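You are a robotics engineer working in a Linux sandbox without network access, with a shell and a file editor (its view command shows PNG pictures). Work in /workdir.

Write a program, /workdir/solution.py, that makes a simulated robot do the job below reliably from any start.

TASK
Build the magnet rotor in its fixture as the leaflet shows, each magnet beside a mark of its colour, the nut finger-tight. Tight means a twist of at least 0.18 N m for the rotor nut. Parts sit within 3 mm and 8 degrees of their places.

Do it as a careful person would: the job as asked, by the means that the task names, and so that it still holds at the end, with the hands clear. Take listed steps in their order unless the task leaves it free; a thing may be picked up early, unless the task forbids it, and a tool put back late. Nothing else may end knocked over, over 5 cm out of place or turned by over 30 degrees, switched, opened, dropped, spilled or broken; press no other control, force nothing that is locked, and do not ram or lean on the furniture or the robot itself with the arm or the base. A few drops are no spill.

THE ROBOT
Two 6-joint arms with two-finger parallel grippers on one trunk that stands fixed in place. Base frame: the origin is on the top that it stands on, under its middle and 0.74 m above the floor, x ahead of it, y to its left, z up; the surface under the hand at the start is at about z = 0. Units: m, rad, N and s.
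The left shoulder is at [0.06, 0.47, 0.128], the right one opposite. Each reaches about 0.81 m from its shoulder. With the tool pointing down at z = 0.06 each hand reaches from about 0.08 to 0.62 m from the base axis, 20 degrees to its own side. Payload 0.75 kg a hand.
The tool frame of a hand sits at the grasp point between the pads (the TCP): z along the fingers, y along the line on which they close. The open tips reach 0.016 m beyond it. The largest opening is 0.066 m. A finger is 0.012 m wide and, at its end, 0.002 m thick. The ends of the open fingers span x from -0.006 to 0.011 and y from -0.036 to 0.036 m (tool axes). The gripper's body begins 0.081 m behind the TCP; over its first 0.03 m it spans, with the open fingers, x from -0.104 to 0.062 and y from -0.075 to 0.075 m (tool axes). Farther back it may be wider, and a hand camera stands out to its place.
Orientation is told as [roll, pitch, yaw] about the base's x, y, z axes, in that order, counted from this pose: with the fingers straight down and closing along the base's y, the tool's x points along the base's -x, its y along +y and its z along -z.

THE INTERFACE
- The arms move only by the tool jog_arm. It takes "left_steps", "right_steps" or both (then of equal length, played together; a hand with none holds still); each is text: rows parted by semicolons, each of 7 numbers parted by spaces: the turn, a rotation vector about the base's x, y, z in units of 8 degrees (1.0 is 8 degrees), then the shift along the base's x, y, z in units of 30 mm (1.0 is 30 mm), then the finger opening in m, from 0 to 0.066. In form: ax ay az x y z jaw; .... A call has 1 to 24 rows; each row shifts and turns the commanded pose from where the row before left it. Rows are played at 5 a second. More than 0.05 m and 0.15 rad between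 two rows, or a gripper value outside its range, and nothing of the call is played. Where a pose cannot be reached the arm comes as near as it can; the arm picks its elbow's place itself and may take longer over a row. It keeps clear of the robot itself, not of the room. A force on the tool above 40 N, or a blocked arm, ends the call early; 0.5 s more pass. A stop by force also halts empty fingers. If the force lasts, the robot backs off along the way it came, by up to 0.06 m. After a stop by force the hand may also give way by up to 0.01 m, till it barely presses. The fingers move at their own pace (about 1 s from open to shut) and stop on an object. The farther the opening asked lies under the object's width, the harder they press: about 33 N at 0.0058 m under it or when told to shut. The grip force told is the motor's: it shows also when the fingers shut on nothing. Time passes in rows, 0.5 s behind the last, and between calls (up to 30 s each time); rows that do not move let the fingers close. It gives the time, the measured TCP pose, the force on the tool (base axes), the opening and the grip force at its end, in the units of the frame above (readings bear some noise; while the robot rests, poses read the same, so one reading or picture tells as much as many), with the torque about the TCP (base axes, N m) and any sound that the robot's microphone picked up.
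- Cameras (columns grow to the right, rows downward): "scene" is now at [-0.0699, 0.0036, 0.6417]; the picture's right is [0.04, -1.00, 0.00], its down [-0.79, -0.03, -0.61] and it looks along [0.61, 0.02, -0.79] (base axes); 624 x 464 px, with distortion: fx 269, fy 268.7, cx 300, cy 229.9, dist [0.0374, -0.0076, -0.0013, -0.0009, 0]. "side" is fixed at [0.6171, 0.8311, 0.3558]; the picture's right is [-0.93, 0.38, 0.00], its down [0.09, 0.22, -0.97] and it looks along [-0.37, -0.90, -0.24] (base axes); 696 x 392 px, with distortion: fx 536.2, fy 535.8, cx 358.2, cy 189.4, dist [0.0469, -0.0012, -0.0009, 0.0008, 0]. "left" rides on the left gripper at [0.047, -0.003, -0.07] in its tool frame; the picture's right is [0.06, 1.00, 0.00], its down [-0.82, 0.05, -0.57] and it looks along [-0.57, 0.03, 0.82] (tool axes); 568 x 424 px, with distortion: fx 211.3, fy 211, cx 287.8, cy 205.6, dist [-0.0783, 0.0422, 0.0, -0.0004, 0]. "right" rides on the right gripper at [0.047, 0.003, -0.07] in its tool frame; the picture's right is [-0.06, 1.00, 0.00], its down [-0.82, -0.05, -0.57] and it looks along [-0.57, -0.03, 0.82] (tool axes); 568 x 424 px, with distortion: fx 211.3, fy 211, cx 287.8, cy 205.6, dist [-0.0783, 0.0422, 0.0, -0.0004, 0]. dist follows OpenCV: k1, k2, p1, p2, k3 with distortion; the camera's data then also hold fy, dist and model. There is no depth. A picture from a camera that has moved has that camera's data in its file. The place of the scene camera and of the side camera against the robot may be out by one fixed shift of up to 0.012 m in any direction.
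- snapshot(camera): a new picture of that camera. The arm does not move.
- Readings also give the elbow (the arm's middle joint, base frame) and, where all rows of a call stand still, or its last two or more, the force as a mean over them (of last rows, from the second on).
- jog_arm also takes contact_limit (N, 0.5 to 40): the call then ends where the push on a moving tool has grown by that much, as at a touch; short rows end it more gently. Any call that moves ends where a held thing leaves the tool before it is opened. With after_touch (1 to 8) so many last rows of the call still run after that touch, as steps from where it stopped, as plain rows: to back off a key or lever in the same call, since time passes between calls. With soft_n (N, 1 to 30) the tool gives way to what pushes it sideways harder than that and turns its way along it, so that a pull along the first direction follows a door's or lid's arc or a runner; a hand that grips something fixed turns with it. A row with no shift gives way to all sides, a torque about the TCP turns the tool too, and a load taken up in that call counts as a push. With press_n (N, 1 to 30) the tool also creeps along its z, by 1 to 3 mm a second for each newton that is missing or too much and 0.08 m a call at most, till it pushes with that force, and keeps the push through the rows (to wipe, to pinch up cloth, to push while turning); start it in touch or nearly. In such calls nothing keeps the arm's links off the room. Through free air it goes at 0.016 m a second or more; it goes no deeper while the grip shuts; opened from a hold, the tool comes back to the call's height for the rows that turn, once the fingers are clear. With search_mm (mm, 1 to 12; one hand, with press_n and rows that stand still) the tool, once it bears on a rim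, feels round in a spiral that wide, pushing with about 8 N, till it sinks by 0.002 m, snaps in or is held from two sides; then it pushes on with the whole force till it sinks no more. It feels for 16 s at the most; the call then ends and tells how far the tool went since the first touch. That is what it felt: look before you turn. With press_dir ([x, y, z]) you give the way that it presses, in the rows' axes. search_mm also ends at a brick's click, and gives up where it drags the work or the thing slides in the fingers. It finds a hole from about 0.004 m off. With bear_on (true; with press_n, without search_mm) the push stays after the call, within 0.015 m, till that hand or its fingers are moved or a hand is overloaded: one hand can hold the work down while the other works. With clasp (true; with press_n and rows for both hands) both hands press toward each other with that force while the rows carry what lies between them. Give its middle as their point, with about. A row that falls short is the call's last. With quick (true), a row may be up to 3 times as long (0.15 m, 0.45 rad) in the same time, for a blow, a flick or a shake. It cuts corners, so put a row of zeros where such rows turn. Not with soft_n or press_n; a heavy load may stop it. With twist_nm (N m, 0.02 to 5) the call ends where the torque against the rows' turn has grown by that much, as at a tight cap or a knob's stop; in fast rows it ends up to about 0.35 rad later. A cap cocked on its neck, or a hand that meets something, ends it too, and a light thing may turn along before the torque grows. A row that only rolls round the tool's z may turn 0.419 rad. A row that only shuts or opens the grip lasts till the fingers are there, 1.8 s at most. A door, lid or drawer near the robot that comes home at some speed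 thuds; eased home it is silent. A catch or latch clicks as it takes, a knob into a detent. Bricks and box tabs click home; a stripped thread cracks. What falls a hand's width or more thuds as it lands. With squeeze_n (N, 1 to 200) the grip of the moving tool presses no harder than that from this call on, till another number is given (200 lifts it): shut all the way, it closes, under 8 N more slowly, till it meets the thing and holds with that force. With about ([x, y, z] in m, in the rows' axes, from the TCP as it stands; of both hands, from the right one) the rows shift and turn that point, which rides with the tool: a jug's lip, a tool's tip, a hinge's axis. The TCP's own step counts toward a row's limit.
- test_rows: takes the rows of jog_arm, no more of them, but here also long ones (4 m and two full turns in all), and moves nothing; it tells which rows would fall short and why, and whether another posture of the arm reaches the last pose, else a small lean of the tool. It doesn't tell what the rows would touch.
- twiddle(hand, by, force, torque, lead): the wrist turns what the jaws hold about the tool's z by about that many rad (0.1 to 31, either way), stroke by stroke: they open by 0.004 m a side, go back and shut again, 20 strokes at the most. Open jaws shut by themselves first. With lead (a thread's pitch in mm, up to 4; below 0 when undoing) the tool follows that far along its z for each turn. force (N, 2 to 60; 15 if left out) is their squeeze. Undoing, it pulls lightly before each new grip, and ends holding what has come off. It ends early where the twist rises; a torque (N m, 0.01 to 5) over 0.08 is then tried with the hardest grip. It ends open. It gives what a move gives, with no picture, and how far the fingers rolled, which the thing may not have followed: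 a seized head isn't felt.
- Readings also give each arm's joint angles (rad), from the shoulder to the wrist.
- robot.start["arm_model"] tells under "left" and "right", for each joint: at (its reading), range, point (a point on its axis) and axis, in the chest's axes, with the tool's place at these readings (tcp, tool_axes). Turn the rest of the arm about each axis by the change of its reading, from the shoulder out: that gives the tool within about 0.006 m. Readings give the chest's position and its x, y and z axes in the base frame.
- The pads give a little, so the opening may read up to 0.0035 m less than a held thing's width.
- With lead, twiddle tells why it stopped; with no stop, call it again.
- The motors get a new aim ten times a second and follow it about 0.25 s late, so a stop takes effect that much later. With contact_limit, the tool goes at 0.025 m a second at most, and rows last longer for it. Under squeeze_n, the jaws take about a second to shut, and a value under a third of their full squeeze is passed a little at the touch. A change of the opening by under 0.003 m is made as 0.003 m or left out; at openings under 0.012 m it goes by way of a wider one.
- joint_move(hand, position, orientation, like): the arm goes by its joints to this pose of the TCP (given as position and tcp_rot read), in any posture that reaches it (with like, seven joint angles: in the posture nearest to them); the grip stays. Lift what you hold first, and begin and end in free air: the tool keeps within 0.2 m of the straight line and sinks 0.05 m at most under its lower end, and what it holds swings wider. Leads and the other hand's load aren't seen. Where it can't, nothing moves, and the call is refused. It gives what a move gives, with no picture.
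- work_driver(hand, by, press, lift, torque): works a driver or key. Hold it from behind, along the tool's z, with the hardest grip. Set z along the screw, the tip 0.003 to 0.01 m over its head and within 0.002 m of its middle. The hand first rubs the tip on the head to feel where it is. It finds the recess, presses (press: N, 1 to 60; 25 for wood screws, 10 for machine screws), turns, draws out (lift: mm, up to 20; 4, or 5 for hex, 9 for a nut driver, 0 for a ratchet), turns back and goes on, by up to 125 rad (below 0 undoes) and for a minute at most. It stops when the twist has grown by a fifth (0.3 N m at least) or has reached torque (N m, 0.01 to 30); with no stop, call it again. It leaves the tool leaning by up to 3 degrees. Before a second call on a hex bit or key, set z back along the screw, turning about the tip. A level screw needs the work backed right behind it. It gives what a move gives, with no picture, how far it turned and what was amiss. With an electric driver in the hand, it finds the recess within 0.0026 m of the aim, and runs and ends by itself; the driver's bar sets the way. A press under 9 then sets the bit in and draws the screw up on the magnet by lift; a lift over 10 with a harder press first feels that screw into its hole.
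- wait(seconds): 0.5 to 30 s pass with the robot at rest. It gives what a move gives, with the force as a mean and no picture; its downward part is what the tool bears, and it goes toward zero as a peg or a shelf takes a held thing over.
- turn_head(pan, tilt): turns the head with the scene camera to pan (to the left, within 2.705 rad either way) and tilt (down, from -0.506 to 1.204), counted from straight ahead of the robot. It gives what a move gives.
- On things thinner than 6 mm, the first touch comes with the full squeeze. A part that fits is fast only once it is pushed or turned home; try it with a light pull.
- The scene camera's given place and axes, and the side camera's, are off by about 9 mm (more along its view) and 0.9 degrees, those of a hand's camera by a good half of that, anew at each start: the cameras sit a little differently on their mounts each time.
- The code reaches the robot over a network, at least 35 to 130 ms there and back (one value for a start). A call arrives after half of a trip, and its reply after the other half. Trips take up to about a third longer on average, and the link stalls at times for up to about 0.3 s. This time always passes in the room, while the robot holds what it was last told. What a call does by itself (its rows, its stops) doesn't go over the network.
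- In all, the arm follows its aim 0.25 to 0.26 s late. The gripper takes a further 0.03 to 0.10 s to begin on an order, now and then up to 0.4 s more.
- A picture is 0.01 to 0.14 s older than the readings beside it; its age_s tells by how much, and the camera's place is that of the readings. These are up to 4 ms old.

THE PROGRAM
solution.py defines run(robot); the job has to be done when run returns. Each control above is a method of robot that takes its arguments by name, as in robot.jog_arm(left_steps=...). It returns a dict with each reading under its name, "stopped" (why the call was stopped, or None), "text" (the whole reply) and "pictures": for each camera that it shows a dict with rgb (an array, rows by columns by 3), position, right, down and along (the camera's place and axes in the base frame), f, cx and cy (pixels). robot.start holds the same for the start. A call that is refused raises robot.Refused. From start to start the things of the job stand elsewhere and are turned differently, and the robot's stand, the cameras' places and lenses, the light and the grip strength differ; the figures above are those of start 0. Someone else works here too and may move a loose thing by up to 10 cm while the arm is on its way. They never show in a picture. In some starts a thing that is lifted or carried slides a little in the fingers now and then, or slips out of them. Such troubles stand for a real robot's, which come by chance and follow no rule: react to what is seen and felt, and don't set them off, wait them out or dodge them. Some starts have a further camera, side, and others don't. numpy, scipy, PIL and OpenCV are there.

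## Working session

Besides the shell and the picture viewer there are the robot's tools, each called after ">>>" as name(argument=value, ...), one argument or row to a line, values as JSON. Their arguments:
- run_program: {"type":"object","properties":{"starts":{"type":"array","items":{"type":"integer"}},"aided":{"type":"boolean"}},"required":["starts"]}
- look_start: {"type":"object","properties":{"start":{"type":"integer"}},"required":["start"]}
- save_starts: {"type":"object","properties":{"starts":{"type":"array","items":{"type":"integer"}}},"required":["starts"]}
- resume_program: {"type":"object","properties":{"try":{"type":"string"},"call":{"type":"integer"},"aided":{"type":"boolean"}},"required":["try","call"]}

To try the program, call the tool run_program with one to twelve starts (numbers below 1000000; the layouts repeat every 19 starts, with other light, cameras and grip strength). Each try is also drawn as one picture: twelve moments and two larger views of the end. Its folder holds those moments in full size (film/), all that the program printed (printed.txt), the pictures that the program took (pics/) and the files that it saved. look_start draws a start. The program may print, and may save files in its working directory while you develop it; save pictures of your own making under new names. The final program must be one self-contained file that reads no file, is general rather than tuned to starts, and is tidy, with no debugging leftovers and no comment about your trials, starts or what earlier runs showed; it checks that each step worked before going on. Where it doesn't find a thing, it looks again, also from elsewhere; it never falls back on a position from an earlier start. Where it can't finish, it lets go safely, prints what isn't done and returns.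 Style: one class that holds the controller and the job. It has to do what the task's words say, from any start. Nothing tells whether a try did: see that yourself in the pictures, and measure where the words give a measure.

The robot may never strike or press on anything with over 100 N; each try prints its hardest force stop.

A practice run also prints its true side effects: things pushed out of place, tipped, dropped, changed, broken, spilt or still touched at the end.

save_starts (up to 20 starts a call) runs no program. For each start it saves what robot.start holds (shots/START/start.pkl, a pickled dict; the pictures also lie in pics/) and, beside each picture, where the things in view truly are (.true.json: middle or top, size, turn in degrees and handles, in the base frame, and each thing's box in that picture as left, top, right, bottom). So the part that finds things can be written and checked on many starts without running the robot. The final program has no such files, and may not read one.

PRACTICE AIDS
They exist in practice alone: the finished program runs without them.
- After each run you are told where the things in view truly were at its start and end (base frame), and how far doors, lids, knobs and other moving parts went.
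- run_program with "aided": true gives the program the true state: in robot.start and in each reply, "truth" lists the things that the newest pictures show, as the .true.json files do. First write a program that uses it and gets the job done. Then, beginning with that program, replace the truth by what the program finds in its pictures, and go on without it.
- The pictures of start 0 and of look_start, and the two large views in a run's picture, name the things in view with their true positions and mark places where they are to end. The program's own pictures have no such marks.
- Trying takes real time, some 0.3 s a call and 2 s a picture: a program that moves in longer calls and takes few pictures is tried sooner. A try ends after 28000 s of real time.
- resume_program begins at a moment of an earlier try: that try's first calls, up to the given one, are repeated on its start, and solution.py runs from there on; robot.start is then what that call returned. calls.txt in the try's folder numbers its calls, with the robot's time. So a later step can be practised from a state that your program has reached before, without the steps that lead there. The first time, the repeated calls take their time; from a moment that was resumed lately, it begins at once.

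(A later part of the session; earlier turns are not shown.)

```bash
cd /workdir && wc -l src/*.py && cat src/d_arm.py
```

```text
   81 src/a_geom.py
  195 src/b_vision.py
  277 src/c_models.py
   95 src/c_search.py
  250 src/d_arm.py
  596 src/e_job.py
 1494 total
# ---------------------------------------------------------------- arm kinematics

REAL_JOINTS = [0, 1, 3, 4, 5, 6]
LAST_JOINT = np.eye(6)[5]
LEAST_ELBOW = 0.42
FRICTION = np.array([0.002, 0.012, 0.006, 0.003, 0.004, 0.002])
PLAY = np.array([0.2, 0.3, 0.3, 1.5, 1.5, 1.0]) * DEG
OPEN, HOVER = 0.066, 0.165


def to_chain(model, chest):
    """An arm's joints. The arms are mirror images: sense times the last joint's angle grows clockwise from above."""
    axes = np.array(model["axis"])[REAL_JOINTS]
    return SimpleNamespace(axes=axes / norm(axes)[:, None], sense=np.sign(axes[0, 2]),
                           points=np.array(model["point"])[REAL_JOINTS] + chest,
                           zero=np.array(model["at"])[REAL_JOINTS], limits=np.array(model["range"])[REAL_JOINTS],
                           tool=pose(np.add(model["tcp"], chest),
                                     Rotation.from_matrix(np.transpose(model["tool_axes"])).as_matrix()))


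def forward(chain, joints):
    """The tool's pose, and how it shifts and turns with each joint."""
    frame, axes, points = np.eye(4), [], []
    for axis, point, angle in zip(chain.axes, chain.points, joints - chain.zero):
        axes.append(frame[:3, :3] @ axis)
        points.append(apply(frame, point))
        frame = frame @ pose(point) @ turn(angle * axis) @ pose(-point)
    frame = frame @ chain.tool
    return frame, np.c_[np.cross(axes, frame[:3, 3] - points), axes].T


def solve(chain, goal, seed=None):
    """Joint angles for a pose of the tool, or None where there are none."""
    if seed is None:
        waist = heading(goal[:3, 3] - chain.points[1])
        seed = [chain.sense * waist, 0.4, 1.3, 0.0, 1.2, chain.sense * wrap(waist - heading(goal[:3, 1]) + np.pi / 2)]
    joints = np.array(seed, float)
    for _ in range(30):
        frame, slopes = forward(chain, joints)
        miss = gap(frame, goal)
        if np.abs(miss).max() < 2e-6:
            return joints
        step = np.linalg.solve(slopes.T @ slopes + 1e-7 * np.eye(6), slopes.T @ miss)
        joints += step * min(1.0, 0.4 / np.abs(step).max())
    return None


def within_reach(chain, joints):
    return (joints is not None and joints[2] > LEAST_ELBOW
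            and (joints > chain.limits[:, 0] + 0.1).all() and (joints < chain.limits[:, 1] - 0.1).all())


class Trouble(Exception):
    """A step did not work out."""


# ---------------------------------------------------------------- controller and job

class RotorBuilder:
    """Drives the two arms by sight and builds the rotor with them."""

    def __init__(self, robot):
        self.robot = robot
        self.arms = [self.new_arm(side) for side in ("right", "left")]
        self.note(robot.start)
        for arm in self.arms:
            arm.aim = arm.joints.copy()
            arm.lens = inverse(arm.read) @ to_view(robot.start["pictures"][arm.side]).pose
        self.places, self.wrong, self.mounted, self.slots, self.leaflet = {}, [], [], [], None

    def new_arm(self, side):
        """A joint rests where its aim, less its sag and the lead that friction takes up, puts it.

        errors: offsets of the six joints, the camera's mounting error, and the fixture's x, y and yaw."""
        start = self.robot.start
        doubt = np.r_[np.array([1, 1.5, 1.5, 2, 2, 2]) * DEG, [0.0004] * 3, [0.5 * DEG] * 3, 0.02, 0.02, 2 * DEG]
        return SimpleNamespace(side=side, chain=to_chain(start["arm_model"][side], start["chest position"]),
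                               jaw=OPEN, load=None, knows_fixture=False, sag=np.zeros(6), lead=np.zeros(6), mount=np.eye(4),
                               errors=np.zeros(15), doubt=np.diag(doubt ** 2))

    # ------------------------------------------------------------ moving

    def note(self, reply):
        self.stopped = reply["stopped"]
        for arm in self.arms:
            axes = Rotation.from_euler("xyz", reply[arm.side + "_tcp_rot"]).as_matrix() @ DOWN
            arm.joints = np.array(reply[arm.side + "_joint angles"])[REAL_JOINTS]
            arm.width, arm.force = reply[arm.side + "_width"], np.array(reply[arm.side + "_wrist_force"])
            arm.twist = reply[arm.side + "_moment"][2]
            self.note_pose(arm, pose(reply[arm.side + "_position"], axes))
        return reply

    def note_pose(self, arm, read):
        joints = solve(arm.chain, read, arm.joints)
        arm.read, arm.joints = read, arm.joints if joints is None else joints

    def tool(self, arm):
        """Where the tool truly is, as far as its camera has shown."""
        return forward(arm.chain, arm.joints + arm.errors[:6])[0]

    def play(self, arm, aims, **options):
        """Takes the commanded pose through a list of joint aims."""
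        rows, last = [], forward(arm.chain, arm.aim)[0]
        for aim in aims:
            following = forward(arm.chain, aim)[0]
            step, last = gap(last, following), following
            count = int(max(norm(step[:3]) / 0.046, norm(step[3:]) / 0.145)) + 1
            units = np.r_[step[3:] / (8 * DEG), step[:3] / 0.03] / count
            rows += [" ".join(f"{value:.4f}" for value in (*units, arm.jaw))] * count
        arm.aim = aims[-1]
        for first in range(0, len(rows), 24):
            self.note(self.robot.jog_arm(**{arm.side + "_steps": ";".join(rows[first:first + 24])}, **options))
            if self.stopped:
                self.lose_track(arm)
                raise Trouble(f"the {arm.side} arm was stopped: {self.stopped}")

    def lose_track(self, arm):
        """After a stop or a call that moves by itself, the aim is taken to be at rest."""
        arm.aim, arm.lead = arm.joints + arm.sag, np.zeros(6)

    def track(self, arm, joints, goal, pace):
        """True joint angles along a straight line to a goal."""
        last, origin, track = solve(arm.chain, goal), forward(arm.chain, joints)[0][:3, 3], [joints]
        if last is None:
            raise Trouble(f"the {arm.side} arm cannot reach {np.round(goal[:3, 3], 3)}")
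        count = int(max(norm(goal[:3, 3] - origin) / pace, np.abs(last - joints).max() / 0.13)) + 1
        for share in np.arange(1, count + 1) / count:
            seed = joints + share * (last - joints)
            frame = pose(origin + share * (goal[:3, 3] - origin), forward(arm.chain, seed)[0][:3, :3])
            solved = solve(arm.chain, frame, seed)
            track.append(seed if solved is None else solved)
        return np.array(track)

    def glide(self, arm, goal, pace=0.03, free=True):
        """Moves along a straight line, leading each joint by its friction. Free moves teach the sag."""
        track, aims = self.track(arm, arm.joints + arm.errors[:6], goal, pace) - arm.errors[:6], []
        for step, joints in zip(np.diff(track, axis=0), track[1:]):
            arm.lead = arm.lead + (np.sign(step) * FRICTION - arm.lead) * np.minimum(np.abs(step) / 0.003, 1)
            aims.append(joints + arm.sag + arm.lead)
        self.play(arm, aims + aims[-1:] * (1 + (pace > 0.01)))
        travel = norm((track[-1] - track[0])[:3])
        arm.doubt[:6, :6] += np.eye(6) * (0.006 * norm(track[-1] - track[0])) ** 2
        if free:
            arm.sag = np.clip(arm.sag + (0.9 if travel > 0.1 else 0.6) * (track[-1] - arm.joints), -0.1, 0.1)

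    def settle(self, arm, goal, held, within=0.002, pace=0.01):
        """Brings a thing at some pose in the hand to rest near a goal."""
        for _ in range(4):
            miss = gap(self.tool(arm) @ held, goal)
            if norm(miss[:3] * [1, 1, 0.6]) < within and norm(miss[3:]) < 8 * within:
                return
            self.glide(arm, goal @ inverse(held), pace)

    def nudge(self, arm, held, *moves):
        """Takes the aim through small shifts and turns of a thing at some pose in the hand."""
        aim = forward(arm.chain, arm.aim)[0]
        pivot = pose((aim @ held)[:3, 3])
        aims = [solve(arm.chain, pivot @ twist(move) @ inverse(pivot) @ aim, arm.aim) for move in moves]
        if any(joints is None for joints in aims):
            raise Trouble(f"the {arm.side} arm is at the end of its reach")
        self.play(arm, aims + aims[-1:])

    def sink(self, arm, seat, held, end=0.0, step=0.0018, gain=0.5, force=5.0, rolls=()):
        """Comes down over a seat in short steps, correcting the way after each, to the height end or until
        it presses with some force. There it tries rolls to and fro. Returns how far the thing is from the seat."""
        miss, owed, rolls = gap(self.tool(arm) @ held, seat), 0.0, list(rolls)
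        free = max(arm.force[2], 2.0)
        while -miss[2] > end + 0.0005:
            down = min(step if owed < step else 0.0018, 0.0008 - miss[2] - end)
            if owed < 0.002 or (owed < 0.014 and arm.force[2] < free + force):
                self.nudge(arm, held, np.r_[gain * miss[:2], -down, 0, 0, gain * miss[5] * (abs(miss[5]) > 0.008)])
            elif rolls and -miss[2] > end + 0.0045:
                down, roll = 0.0, rolls.pop(0)
                self.nudge(arm, held, *([0, 0, 0, 0, 0, roll * np.sin(phase)] for phase in np.arange(1, 17) * np.pi / 8))
            else:
                break
            before, miss = miss, gap(self.tool(arm) @ held, seat)
            sunk = miss[2] - before[2]
            owed = max(owed + down - sunk, 0.0) * (0.6 if sunk > 0.0008 else 1.0)
        return -miss[:3]

    def ease(self, arm):
        """Takes the downward push off, so that the hand stays where it is when the fingers open."""
        self.nudge(arm, np.eye(4), [0, 0, np.clip((arm.force[2] - 1) / 1100, 0.002, 0.014), 0, 0, 0])

    def roll(self, arm, angle, **options):
        """Turns the hand clockwise by its last joint alone. Returns whether it got there without a stop."""
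        shares = np.linspace(0, 1, int(abs(angle) / 0.14) + 2)[1:]
        try:
            self.play(arm, [arm.aim + share * angle * arm.chain.sense * LAST_JOINT for share in (*shares, 1.0)], **options)
        except Trouble:
            return False
        return True

    def grip(self, arm, opening, **options):
        arm.jaw = opening
        self.play(arm, [arm.aim] * 3, **options)

    # ------------------------------------------------------------ seeing

    def snap(self, arm):
        view = to_view(self.robot.snapshot(camera=arm.side)["pictures"][arm.side])
        self.note_pose(arm, view.pose @ inverse(arm.lens))
        return view

    def calibrate_camera(self, arm):
        """Finds how the hand's camera sits on its mount from where the open fingers show."""
        view = self.snap(arm)
        sight = arm.read[:3, 3] - view.pose[:3, 3]

        def model(eye):
            return finger_edges(arm.width)

        guesses = [slide(view, model, pose(share * sight) @ arm.read, 32) for share in (-0.12, -0.06, 0, 0.06, 0.12)]
        seen, quality = max((fit(view, model, guess, [0.01] * 3 + [0.008] * 3, (5, 3, 2, 1.5)) for guess in guesses),
                            key=lambda result: result[1])
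        arm.mount = inverse(seen) @ arm.read
        return quality > 0.7

    def camera_pose(self, arm):
        return self.tool(arm) @ twist(arm.errors[6:12]) @ arm.mount @ arm.lens

    def look(self, arm):
        """A picture from the hand, with the camera's true place and the fingers marked as covering."""
        view = self.snap(arm)
        view.pose = self.camera_pose(arm)
        return hide(view, *(apply(self.tool(arm), finger) for finger in finger_solids(arm.width)))

    def learn_errors(self, arm, view, seen, level=0.0, doubts=(0.0005, 0.2 * DEG), landmark=False):
        """Corrects the arm's errors by a thing that is known to stand upright at a given level.

        The fixture is a landmark as well. Returns the thing's pose after the correction."""
        tool, slopes = forward(arm.chain, arm.joints + arm.errors[:6])
        slopes = np.c_[slopes, np.kron(np.eye(2), tool[:3, :3]), -np.eye(6)[:, [0, 1, 5]]]
        slopes[:3, :12] += np.cross(slopes[3:, :12].T, seen[:3, 3] - tool[:3, 3]).T
        rows = list(range(6)) if landmark else [2, 3, 4]
        expected = self.fixture_pose(arm) if landmark else upright(pose(seen[:3, 3] * [1, 1, 0], seen[:3, :3]))
        miss, slopes = gap(seen, pose(level * Z) @ expected)[rows], slopes[rows]
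        noise = np.diag(np.repeat(doubts, 3)[rows] ** 2)
        self.surprise = miss @ np.linalg.solve(slopes @ arm.doubt @ slopes.T + noise, miss)
        if self.surprise > 4 * len(rows):
            arm.doubt[:6, :6] += np.diag(PLAY ** 2)
        gain = arm.doubt @ slopes.T @ np.linalg.inv(slopes @ arm.doubt @ slopes.T + noise)
        arm.errors += gain @ miss
        arm.doubt -= gain @ slopes @ arm.doubt
        before, view.pose = view.pose, self.camera_pose(arm)
        return view.pose @ inverse(before) @ seen

    def fixture_pose(self, arm):
        return pose([*arm.errors[12:14], 0.0]) @ turn(arm.errors[14] * Z)
```

```bash
cd /workdir && sed -n 1,420p src/e_job.py
```

```text
    def sight(self, arm, model, guess, span, cover=(), level=0.0, **options):
        """The pose of a thing that stands upright near a guess, or None where it does not show.

        Where its level is known, the sighting also corrects the arm's errors."""
        self.view = hide(self.look(arm), *cover)
        seen, quality = locate(self.view, model, guess, span)
        if quality < 0.5 or seen[2, 2] < np.cos(9 * DEG) or (level is not None and abs(seen[2, 3] - level) > 0.02):
            return None
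        return seen if level is None else self.learn_errors(arm, self.view, seen, level, **options)

    # ------------------------------------------------------------ knowing the table
    # Places are kept as the scene camera gives them; each arm has its own shift against that.

    def shift(self, arm):
        return self.fixture_pose(arm)[:3, 3] - self.places["fixture"]

    def overviews(self):
        """Pictures of the whole table: from the head at several angles, then from the hands."""
        for arm in self.arms:
            self.park(arm)
        for pan, tilt in ((0.0, 1.1), (0.4, 1.0), (-0.4, 1.0)):
            self.note(self.robot.turn_head(pan=pan, tilt=tilt))
            yield to_view(self.robot.snapshot(camera="scene")["pictures"]["scene"])
        for arm in self.arms:
            side = np.sign(arm.chain.points[1, 1])
            self.glide(arm, tool_pose([0.18, side * 0.26, 0.26], -side * 0.9))
            view = self.look(arm)
            self.park(arm)
            if "fixture" in self.places:
                view.pose = pose(-self.shift(arm)) @ view.pose
            yield view

    def find_station(self):
        for view in self.overviews():
            self.leaflet = leaflet_distance(view)
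            found = [peaks(likeness(view, name) * (self.leaflet > 0), 1, least)
                     for name, least in (("fixture", 0.7), ("tray", 0.2))]
            if all(found):
                self.places["fixture"], self.places["tray"] = (best[0][0] for best in found)
                for arm in self.arms:
                    arm.errors[12:14] = self.places["fixture"][:2]
                return
        raise Trouble("the fixture and the magnet tray are not in sight")

    def survey(self, wanted):
        """Finds the loose parts anew, and goes on looking until the wanted one is among them."""
        names = [name for name in ("shaft", "core", "ring", "nut") if name not in self.mounted]
        for view in self.overviews():
            free = (self.leaflet > 0) & (norm(CELLS) > 0.05)
            for name, half in (("fixture", (0.04, 0.05)), ("tray", (0.045, 0.065)), ("stand", (0.02, 0.02))):
                if name in self.places:
                    free &= (np.abs(CELLS - self.places[name])[..., :2] > half).any(-1)
            sought, options = names + ["stand"] * ("stand" not in self.places), []
            for name in sought:
                scores = likeness(view, name) * free
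                for other, place in self.wrong:
                    scores[norm(CELLS - place) < 0.02 * (other == name)] *= 0.6
                options.append(peaks(scores, 3, 0.33) + [(None, 0.0)])
            apart = (choice for choice in product(*options)
                     if all(a is None or b is None or norm(a - b) > 0.033 for (a, _), (b, _) in combinations(choice, 2)))
            for name, (place, _) in zip(sought, max(apart, key=lambda choice: sum(score for _, score in choice))):
                self.places.pop(name, None)
                if place is not None:
                    self.places[name] = place
            if wanted in self.places or wanted not in names:
                return
        raise Trouble(f"the {wanted} is not in sight")

    def obstacles(self, arm, skip):
        """Upright blocks as x, y, half length, half width, rounding and top."""
        sizes = {"fixture": [(0.05, 0.06, 0.001, 0.012), (0, 0, 0.026, BOSS_TOP)],
                 "tray": [(0.048, 0.066, 0.004, 0.007), (0.037, 0.049, 0.004, 0.047)],
                 "stand": [(0.03, 0.03, 0.005, 0.007), (0, 0, 0.024, STAND_TOP)]}
        sizes.update({name: [(0, 0, item.radius + 0.005, item.height)] for name, item in PARTS.items()})
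        blocks = [(0, 0, 0, 0, 0.045, 0.09), (-0.015, 0, 0, 0, 0.02, 0.7)]
        blocks += [(*other.chain.points[1, :2], 0, 0, 0.085, 0.2) for other in self.arms]
        for name, place in self.places.items():
            if name not in skip:
                blocks += [(*(place + self.shift(arm))[:2], *size) for size in sizes[name]]
        for name in set(self.mounted) - set(skip):
            blocks += [(*arm.errors[12:14], 0, 0, norm(solid[0, :2]), PARTS[name].seat + solid[:, 2].max())
                       for solid in PARTS[name].solids]
        return np.array(blocks)

    def clearance(self, arm, points, skip=()):
        blocks = self.obstacles(arm, skip)
        beside = norm(np.maximum(np.abs(points[:, None, :2] - blocks[:, :2]) - blocks[:, 2:4], 0)) - blocks[:, 4]
        leaning_back = points - self.shift(arm) - points[:, 2:] * X / 2.75
        return min(np.maximum(beside, points[:, 2:] - blocks[:, 5]).min(),
                   np.maximum(self.leaflet[cell_of(leaning_back)], points[:, 2] - 0.28).min())

    # ------------------------------------------------------------ getting about

    def comfort(self, arm, tools, opening, skip=()):
        """How good some poses of a hand are: None if out of reach, else mostly their clearance."""
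        joints = [solve(arm.chain, tool) for tool in tools]
        if not all(within_reach(arm.chain, angles) for angles in joints):
            return None
        room = self.clearance(arm, np.vstack([apply(tool, hand_points(opening)) for tool in tools]), skip)
        return room, min(room, 0.02) - 0.001 * abs(joints[0][5]) - 0.02 * max(0.0, 0.9 - min(q[2] for q in joints))

    def travel(self, arm, goal, skip=()):
        """Goes up to the goal's height at least, over to it by a way that is clear, and down."""
        start = self.tool(arm)
        if start[2, 3] < goal[2, 3] - 0.005:
            self.glide(arm, at_height(start, self.highest(arm, start, goal[2, 3])), pace=0.015)
            start = self.tool(arm)
        points = hand_points(arm.jaw)
        if arm.load:
            points = np.vstack([points, *(apply(arm.held, solid) for solid in PARTS[arm.load].solids)])
        over = at_height(goal, self.highest(arm, goal, start[2, 3]))
        aside = pose([0.2, 0.5 * arm.chain.points[1, 1], max(start[2, 3], goal[2, 3])])
        back = (start[:3, 3] - goal[:3, 3]) * [1, 1, 0]
        ways = [[pose(0.08 * back / norm(back)) @ over] * int(norm(back) > 0.12)]
        ways += [[pose(0.06 * bearing(angle * DEG)) @ over] for angle in range(0, 360, 60)]
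        ways += [[pose(aside[:3, 3], frame[:3, :3]) for frame in (start, goal)] + way for way in ways]
        best, room = None, -1.0
        for way in ways:
            track = [arm.joints + arm.errors[:6]]
            if all(within_reach(arm.chain, solve(arm.chain, frame)) for frame in way):
                for frame in way + [over]:
                    track += list(self.track(arm, track[-1], frame, 0.012)[1:])
                rooms = [self.clearance(arm, apply(forward(arm.chain, joints)[0], points), skip) for joints in track]
                enough = min(0.012, rooms[0], rooms[-1]) - 0.002
                if min(rooms) > room:
                    best, room = way, min(rooms)
                if room >= enough:
                    break
        for frame in best:
            self.glide(arm, frame)
        self.glide(arm, over, pace=0.02)
        if over[2, 3] > goal[2, 3] + 0.005:
            self.glide(arm, goal, pace=0.02)

    def highest(self, arm, frame, height):
        """The greatest height up to a given one at which a pose is within reach."""
        while height > frame[2, 3] and not within_reach(arm.chain, solve(arm.chain, at_height(frame, height))):
            height -= 0.004
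        return max(height, frame[2, 3])

    def park(self, arm):
        goal = tool_pose([0.24, 0.9 * arm.chain.points[1, 1], 0.25], 0.0)
        if norm(gap(self.tool(arm), goal)[:3]) > 0.03:
            if self.leaflet is None or "fixture" not in self.places:
                self.glide(arm, goal)
            else:
                self.travel(arm, at_height(goal, 0.19))
                self.glide(arm, goal)

    def take_turn(self, arm):
        """Sends the other arm out of the way. An arm's first turn starts with a look at the fixture."""
        self.park(self.arms[arm is self.arms[0]])
        if arm.knows_fixture:
            return
        arm.jaw = OPEN
        toward = heading(self.places["fixture"] - arm.chain.points[1])
        for height, yaw, span in ((HOVER, 0.5 * toward, 55), (0.13, 0.0, 15)):
            spots = (tool_pose(self.fixture_pose(arm)[:3, 3] - back * bearing(toward) + height * Z, yaw)
                     for back in np.arange(0, 0.3, 0.01))
            spot = next(spot for spot in spots if within_reach(arm.chain, solve(arm.chain, pose(0.02 * Z) @ spot)))
            if self.clearance(arm, apply(spot, hand_points(OPEN))) > 0.01 or not arm.knows_fixture:
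                self.travel(arm, spot)
                self.sight_fixture(arm, span)
                arm.knows_fixture = True

    def load_solids(self, arm):
        return [apply(self.tool(arm) @ arm.held, solid) for solid in PARTS[arm.load].solids] if arm.load else []

    def sight_fixture(self, arm, span=25, spared=()):
        for span in (span, span + 25):
            seen = self.sight(arm, partial(rotor_edges, built=self.mounted, spared=spared), self.fixture_pose(arm), span,
                              self.load_solids(arm), landmark=True)
            if seen is not None:
                return seen
        raise Trouble(f"the {arm.side} hand does not see the fixture")

    # ------------------------------------------------------------ planning

    def seat_of(self, arm, name, slot):
        """Where a part belongs, as far as it is known without a new look."""
        return self.fixture_pose(arm) @ pose(PARTS[name].seat * Z) @ in_slot(slot)

    def carry_height(self, name):
        """How high a part's foot is carried."""
        return {"shaft": 0.065, "red": 0.110, "blue": 0.110}.get(name, 0.143)

    def plan_mounting(self, arm, name, held, seat):
        """The best way round for a held part on its seat, as merit and pose, or None."""
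        item, options = PARTS[name], []
        for angle in item.turns:
            turned = seat @ turn(angle * Z)
            tools = [at_height(turned, height) @ inverse(held) for height in (item.seat + item.stop, self.carry_height(name))]
            rating = self.comfort(arm, tools, item.width + 0.004, ("fixture", *PARTS))
            if rating and rating[0] > 0:
                options.append((rating[1], turned))
        return max(options, key=lambda option: option[0], default=None)

    def plan_grips(self, arm, name, where, leans=(0.0,), skip=()):
        """The ways in which an arm can take a part, as merit, room, and the part's pose in the hand."""
        item, options = PARTS[name], []
        for lean, yaw in product(leans, item.grips):
            held = inverse(grip_pose(item, yaw, lean))
            tool = where @ inverse(held)
            rating = self.comfort(arm, [tool, at_height(tool, max(HOVER - 0.02, tool[2, 3]))], approach_opening(item),
                                  (name, *skip))
            if rating:
                options.append((rating[1] - 0.015 * abs(lean) - 0.004 * (name == "shaft") * abs(yaw), rating[0], held))
        return sorted(options, key=lambda option: -option[0])

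    def plan_direct(self, arm, name, where, slot, skip=()):
        """The best grip with which an arm can both take a part and mount it, as merit and pose, or None."""
        options, seat = [], self.seat_of(arm, name, slot)
        for merit, room, held in self.plan_grips(arm, name, where, skip=skip):
            key_in_view = name != "shaft" or held[0, 0] < -0.7
            mounting = room > 0.002 and key_in_view and self.plan_mounting(arm, name, held, seat)
            if mounting:
                options.append((merit + mounting[0], held))
            if len(PARTS[name].turns) > 2:
                break
        return max(options, key=lambda option: option[0], default=None)

    def plan_pick(self, name, place, yaw, slot, arms, skip=()):
        """The arm and the grip for a part, and whether that arm can go on to mount it."""
        wheres = [(arm, pose(place + self.shift(arm)) @ turn(yaw * Z)) for arm in arms]
        direct = [(plan, arm) for arm, where in wheres for plan in [self.plan_direct(arm, name, where, slot, skip)] if plan]
        if direct:
            (_, held), arm = max(direct, key=lambda option: option[0][0])
            return arm, held, True
        others = [(option, arm) for arm, where in wheres
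                  for option in self.plan_grips(arm, name, where, (0.0, 0.3, -0.3, 0.55, -0.55), skip)[:1]]
        if not others:
            raise Trouble(f"the {name} is out of reach")
        (_, _, held), arm = max(others, key=lambda option: option[0][0])
        return arm, held, False

    def plan_spot(self, arm, slot):
        """A free spot to stand the held part on, from which an arm can mount it."""
        name, item, now = arm.load, PARTS[arm.load], self.tool(arm) @ arm.held
        middle = self.places["fixture"]
        spots = [np.array([x, y, 0.0]) for x in np.arange(0.06, 0.46, 0.02) for y in np.arange(-0.36, 0.37, 0.02)]
        rooms = [self.clearance(arm, (spot + self.shift(arm))[None] + 0.003 * Z, (name,)) - item.radius for spot in spots]
        order = np.argsort([-min(room, 0.06) + 0.1 * norm(spot - middle) for spot, room in zip(spots, rooms)])
        for spot in (spots[index] for index in order if rooms[index] > 0.015):
            if any(norm((spot - other.chain.points[1])[:2]) > 0.55 for other in (arm, self.nearest_arm())):
                continue
            for yaw in np.radians([0, 60, -60, 120, -120, 180]):
                where = pose(spot + self.shift(arm)) @ turn((heading(now[:3, 0]) + yaw) * Z)
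                tools = [at_height(where, height) @ inverse(arm.held) for height in (0.0, 0.07)]
                rating = self.comfort(arm, tools, approach_opening(item), (name,))
                if rating and rating[0] > 0.008 and any(
                        self.plan_direct(other, name, pose(self.shift(other) - self.shift(arm)) @ where, slot)
                        for other in self.arms):
                    return where
        raise Trouble(f"there is no free spot for the {name}")

    def nearest_arm(self):
        return min(self.arms, key=lambda arm: norm(arm.chain.points[1] - self.places["fixture"]))

    # ------------------------------------------------------------ handling

    def find_key(self, arm, where):
        """Looks at the standing shaft from several sides. Returns its pose and whether its key showed."""
        tools = [tool_pose(where[:3, 3] + 0.095 * Z, yaw) for yaw in np.radians(np.arange(0, 360, 30))]
        tools = [tool for tool in tools if (self.comfort(arm, [tool], OPEN, ("shaft",)) or [0])[0] > 0.008]
        tools.sort(key=lambda tool: solve(arm.chain, tool)[5] * -np.sign(arm.joints[5] + 1e-9))
        self.settle(arm, pose(where[:3, 3] + 0.095 * Z, self.tool(arm)[:3, :3]), np.eye(4), 0.004, 0.02)
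        sightings = []
        for tool in tools:
            self.glide(arm, pose(where[:3, 3] + 0.095 * Z, tool[:3, :3]))
            seen = self.sight(arm, shaft_edges, pose(where[:3, 3]), 10, level=where[2, 3], doubts=PARTS["shaft"].doubts)
            if seen is None:
                raise Trouble("the shaft is no longer where it was")
            where = pose(seen[:3, 3])
            sightings.append((self.view, where @ swing(Z, seen[:3, 2])))
        angle, shown = key_turn(sightings)
        return where @ turn(angle * Z), shown

    def sight_part(self, arm, name, guess, span, level=0.0):
        """The pose of a standing part. The core's is turned to its marks and its keyway."""
        item = PARTS[name]
        if name == "core":
            view = self.look(arm)
            guess = slide(view, core_rims, guess, max(span, 4))
            guess, span = fit(view, core_rims, guess, [0.015] * 3 + [0.03, 0.03, 1e-4], (6, 4, 2))[0], 4
            guess = guess @ turn(best_turn([(view, guess)], core_edges, 120 * DEG)[0] * Z)
        seen = self.sight(arm, item.edges, guess, span, level=level, doubts=item.doubts)
        if seen is not None and name == "core":
            seen = max((seen @ turn(third * 120 * DEG * Z) for third in range(3)),
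                       key=lambda frame: support(self.view, frame, keyway_edges))
        if seen is not None and name == "nut":
            seen = seen @ turn(hexagon_turn(self.view, seen) * Z)
        return seen

    def pick_loose(self, name):
        """Finds a loose part and takes it. Returns the arm and whether it can mount the part."""
        item = PARTS[name]
        for _ in range(3):
            place = self.places[name]
            arm, held, _ = self.plan_pick(name, place, 0.0, None, self.arms)
            self.take_turn(arm)
            where = pose(place + self.shift(arm))
            arm.jaw = OPEN
            self.travel(arm, self.hover(arm, where @ inverse(held)))
            where = self.sight_part(arm, name, where, 40)
            if where is None:
                self.wrong.append((name, self.places.pop(name)))
                raise Trouble(f"the {name} is not where it seemed to be")
            self.places[name] = where[:3, 3] * [1, 1, 0] - self.shift(arm)
            if norm(self.places[name] - place) < 0.025:
                break
        where, sure = self.find_key(arm, where) if name == "shaft" else (upright(where), True)
        _, held, direct = self.plan_pick(name, self.places[name], heading(where[:3, 0]), None, [arm])
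        self.take(arm, name, where, held)
        return arm, direct and sure

    def hover(self, arm, tool):
        return at_height(tool, self.highest(arm, tool, HOVER))

    def take(self, arm, name, where, held, level=0.0):
        """Closes in on a standing part by sight, grips it and lifts it a little."""
        item = PARTS[name]
        above = 0.004 if name == "shaft" else item.height - item.tips + 0.006
        if name != "shaft":
            self.travel(arm, self.hover(arm, where @ inverse(held)))
        self.settle(arm, pose((above + 0.01) * Z) @ where, held, pace=0.02)
        arm.jaw = approach_opening(item)
        model = partial(item.edges, covered=POCKET * (level > 0)) if name in COLOURS else item.edges
        for last in (False, True):
            seen = self.sight(arm, model, where, 10, level=None if name in COLOURS else level, doubts=item.doubts)
            if seen is None:
                self.places.pop(name, None)
                raise Trouble(f"the {name} is no longer where it was")
            if name == "nut":
                seen = seen @ turn(hexagon_turn(self.view, seen) * Z)
            where = self.stand_up(seen, name, level, where if name in ("shaft", "ring") else None)
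            if not last:
                self.glide(arm, pose(above * Z) @ where @ inverse(held), pace=0.003)
        self.places.pop(name, None)
        self.sink(arm, where, held, 0.008, 0.004)
        if self.sink(arm, where, held)[2] < 0.004:
            self.grip(arm, 0.0)
        if not -0.004 < arm.width - item.width < 0.005 or arm.width < 0.002:
            self.let_go(arm, item)
            raise Trouble(f"the fingers did not close on the {name}")
        arm.load, arm.held = name, inverse(self.tool(arm)) @ where
        arm.held[1, 3] = 0.0
        self.glide(arm, pose(0.025 * Z) @ self.tool(arm), pace=0.005)
        self.check_load(arm, True)

    def stand_up(self, seen, name, level, like):
        """A sighted pose made upright and moved along the line of sight to its known level."""
        top = apply(seen, (COLLAR_TOP if name == "shaft" else PARTS[name].height) * Z)
        ray, rise = top - self.view.pose[:3, 3], top[2] - seen[2, 3]
        if name not in ("core", "shaft"):
            top = top + ray * (level + rise - top[2]) / ray[2]
        return pose(top - rise * Z) @ turn(heading((seen if like is None else like)[:3, 0]) * Z)

    def check_load(self, arm, fresh=False):
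        """Sees how the held part sits in the fingers now."""
        name, item = arm.load, PARTS[arm.load]
        view, tool = self.look(arm), self.tool(arm)
        if arm.width < max(item.width - 0.005, 0.002):
            arm.load = None
            raise Trouble(f"the {name} has slipped out of the fingers")
        before = tool @ arm.held
        if name in COLOURS:
            seen, quality = slid_magnet(view, before, name)
            seen = fit(view, item.edges, seen, [0.001, 0.0004, 0.002, 0.01, 0.05, 0.01], (2, 1.5))[0]
            change = np.abs(gap(np.eye(4), inverse(before) @ seen))
            if not fresh and (change < [0.0007, 0.0005, 0.0022, 0.04, 0.05, 0.04]).all():
                seen = before
        else:
            doubt = [0.004] * 3 + [0.05] * 3
            seen, quality = fit(view, item.edges, before, doubt, (5, 3, 2, 1.5))
            for tilt in np.radians([0, 3, -3, 7, -7, 12, -12, 18, -18, 26, -26] * int(quality < 0.7)):
                guess = tool @ pose(0.01 * Z) @ turn(tilt * Y) @ pose(-0.01 * Z) @ arm.held
                other, merit = fit(view, item.edges, slide(view, item.edges, guess, 25), doubt, (8, 5, 3, 2, 1.5))
                if merit > quality + 0.06:
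                    seen, quality = other, merit
        if quality < 0.5:
            raise Trouble(f"the {name} does not sit well in the fingers")
        if name == "shaft":
            angle, shown = key_turn([(view, seen)])
            seen = seen @ turn(angle * Z * (shown and abs(wrap(angle)) > 9 * DEG))
        arm.held = inverse(tool) @ seen

    def let_go(self, arm, item):
        tool = self.tool(arm)
        self.ease(arm)
        self.grip(arm, item.width + 0.005 if item.width < 0.01 else approach_opening(item))
        arm.load = None
        self.glide(arm, pose(0.012 * Z) @ tool, pace=0.004, free=False)
        self.glide(arm, at_height(tool, self.highest(arm, tool, max(HOVER, tool[2, 3] + 0.012))), pace=0.015)

    def put_down(self, arm, slot):
        """Stands the held part on a free spot."""
        name = arm.load
        where = self.plan_spot(arm, slot)
        self.travel(arm, at_height(where, 0.07) @ inverse(arm.held))
        self.settle(arm, at_height(where, 0.02), arm.held, 0.003, 0.015)
        self.check_load(arm)
        self.glide(arm, at_height(where, 0.009) @ inverse(arm.held), pace=0.003)
        self.sink(arm, where, arm.held, -0.01, gain=0.2)
        where = at_height(upright(self.tool(arm) @ arm.held), 0.0)
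        self.let_go(arm, PARTS[name])
        self.places[name], self.last_yaw = where[:3, 3] - self.shift(arm), heading(where[:3, 0])

    def sight_seat(self, arm, name, slot):
        if slot is None:
            return self.sight_fixture(arm) @ pose(PARTS[name].seat * Z)
        return self.sight_core(arm) @ in_slot(slot)

    def sight_core(self, arm):
        """The mounted core's pose."""
        level = PARTS["core"].seat
        cover = self.load_solids(arm) + [apply(self.fixture_pose(arm), drum(0.0085, 0.098, 0.13))]
        for span in (20, 45):
            seen = self.sight(arm, partial(core_edges, filled=self.slots), self.fixture_pose(arm) @ pose(level * Z),
                              span, cover, level)
```

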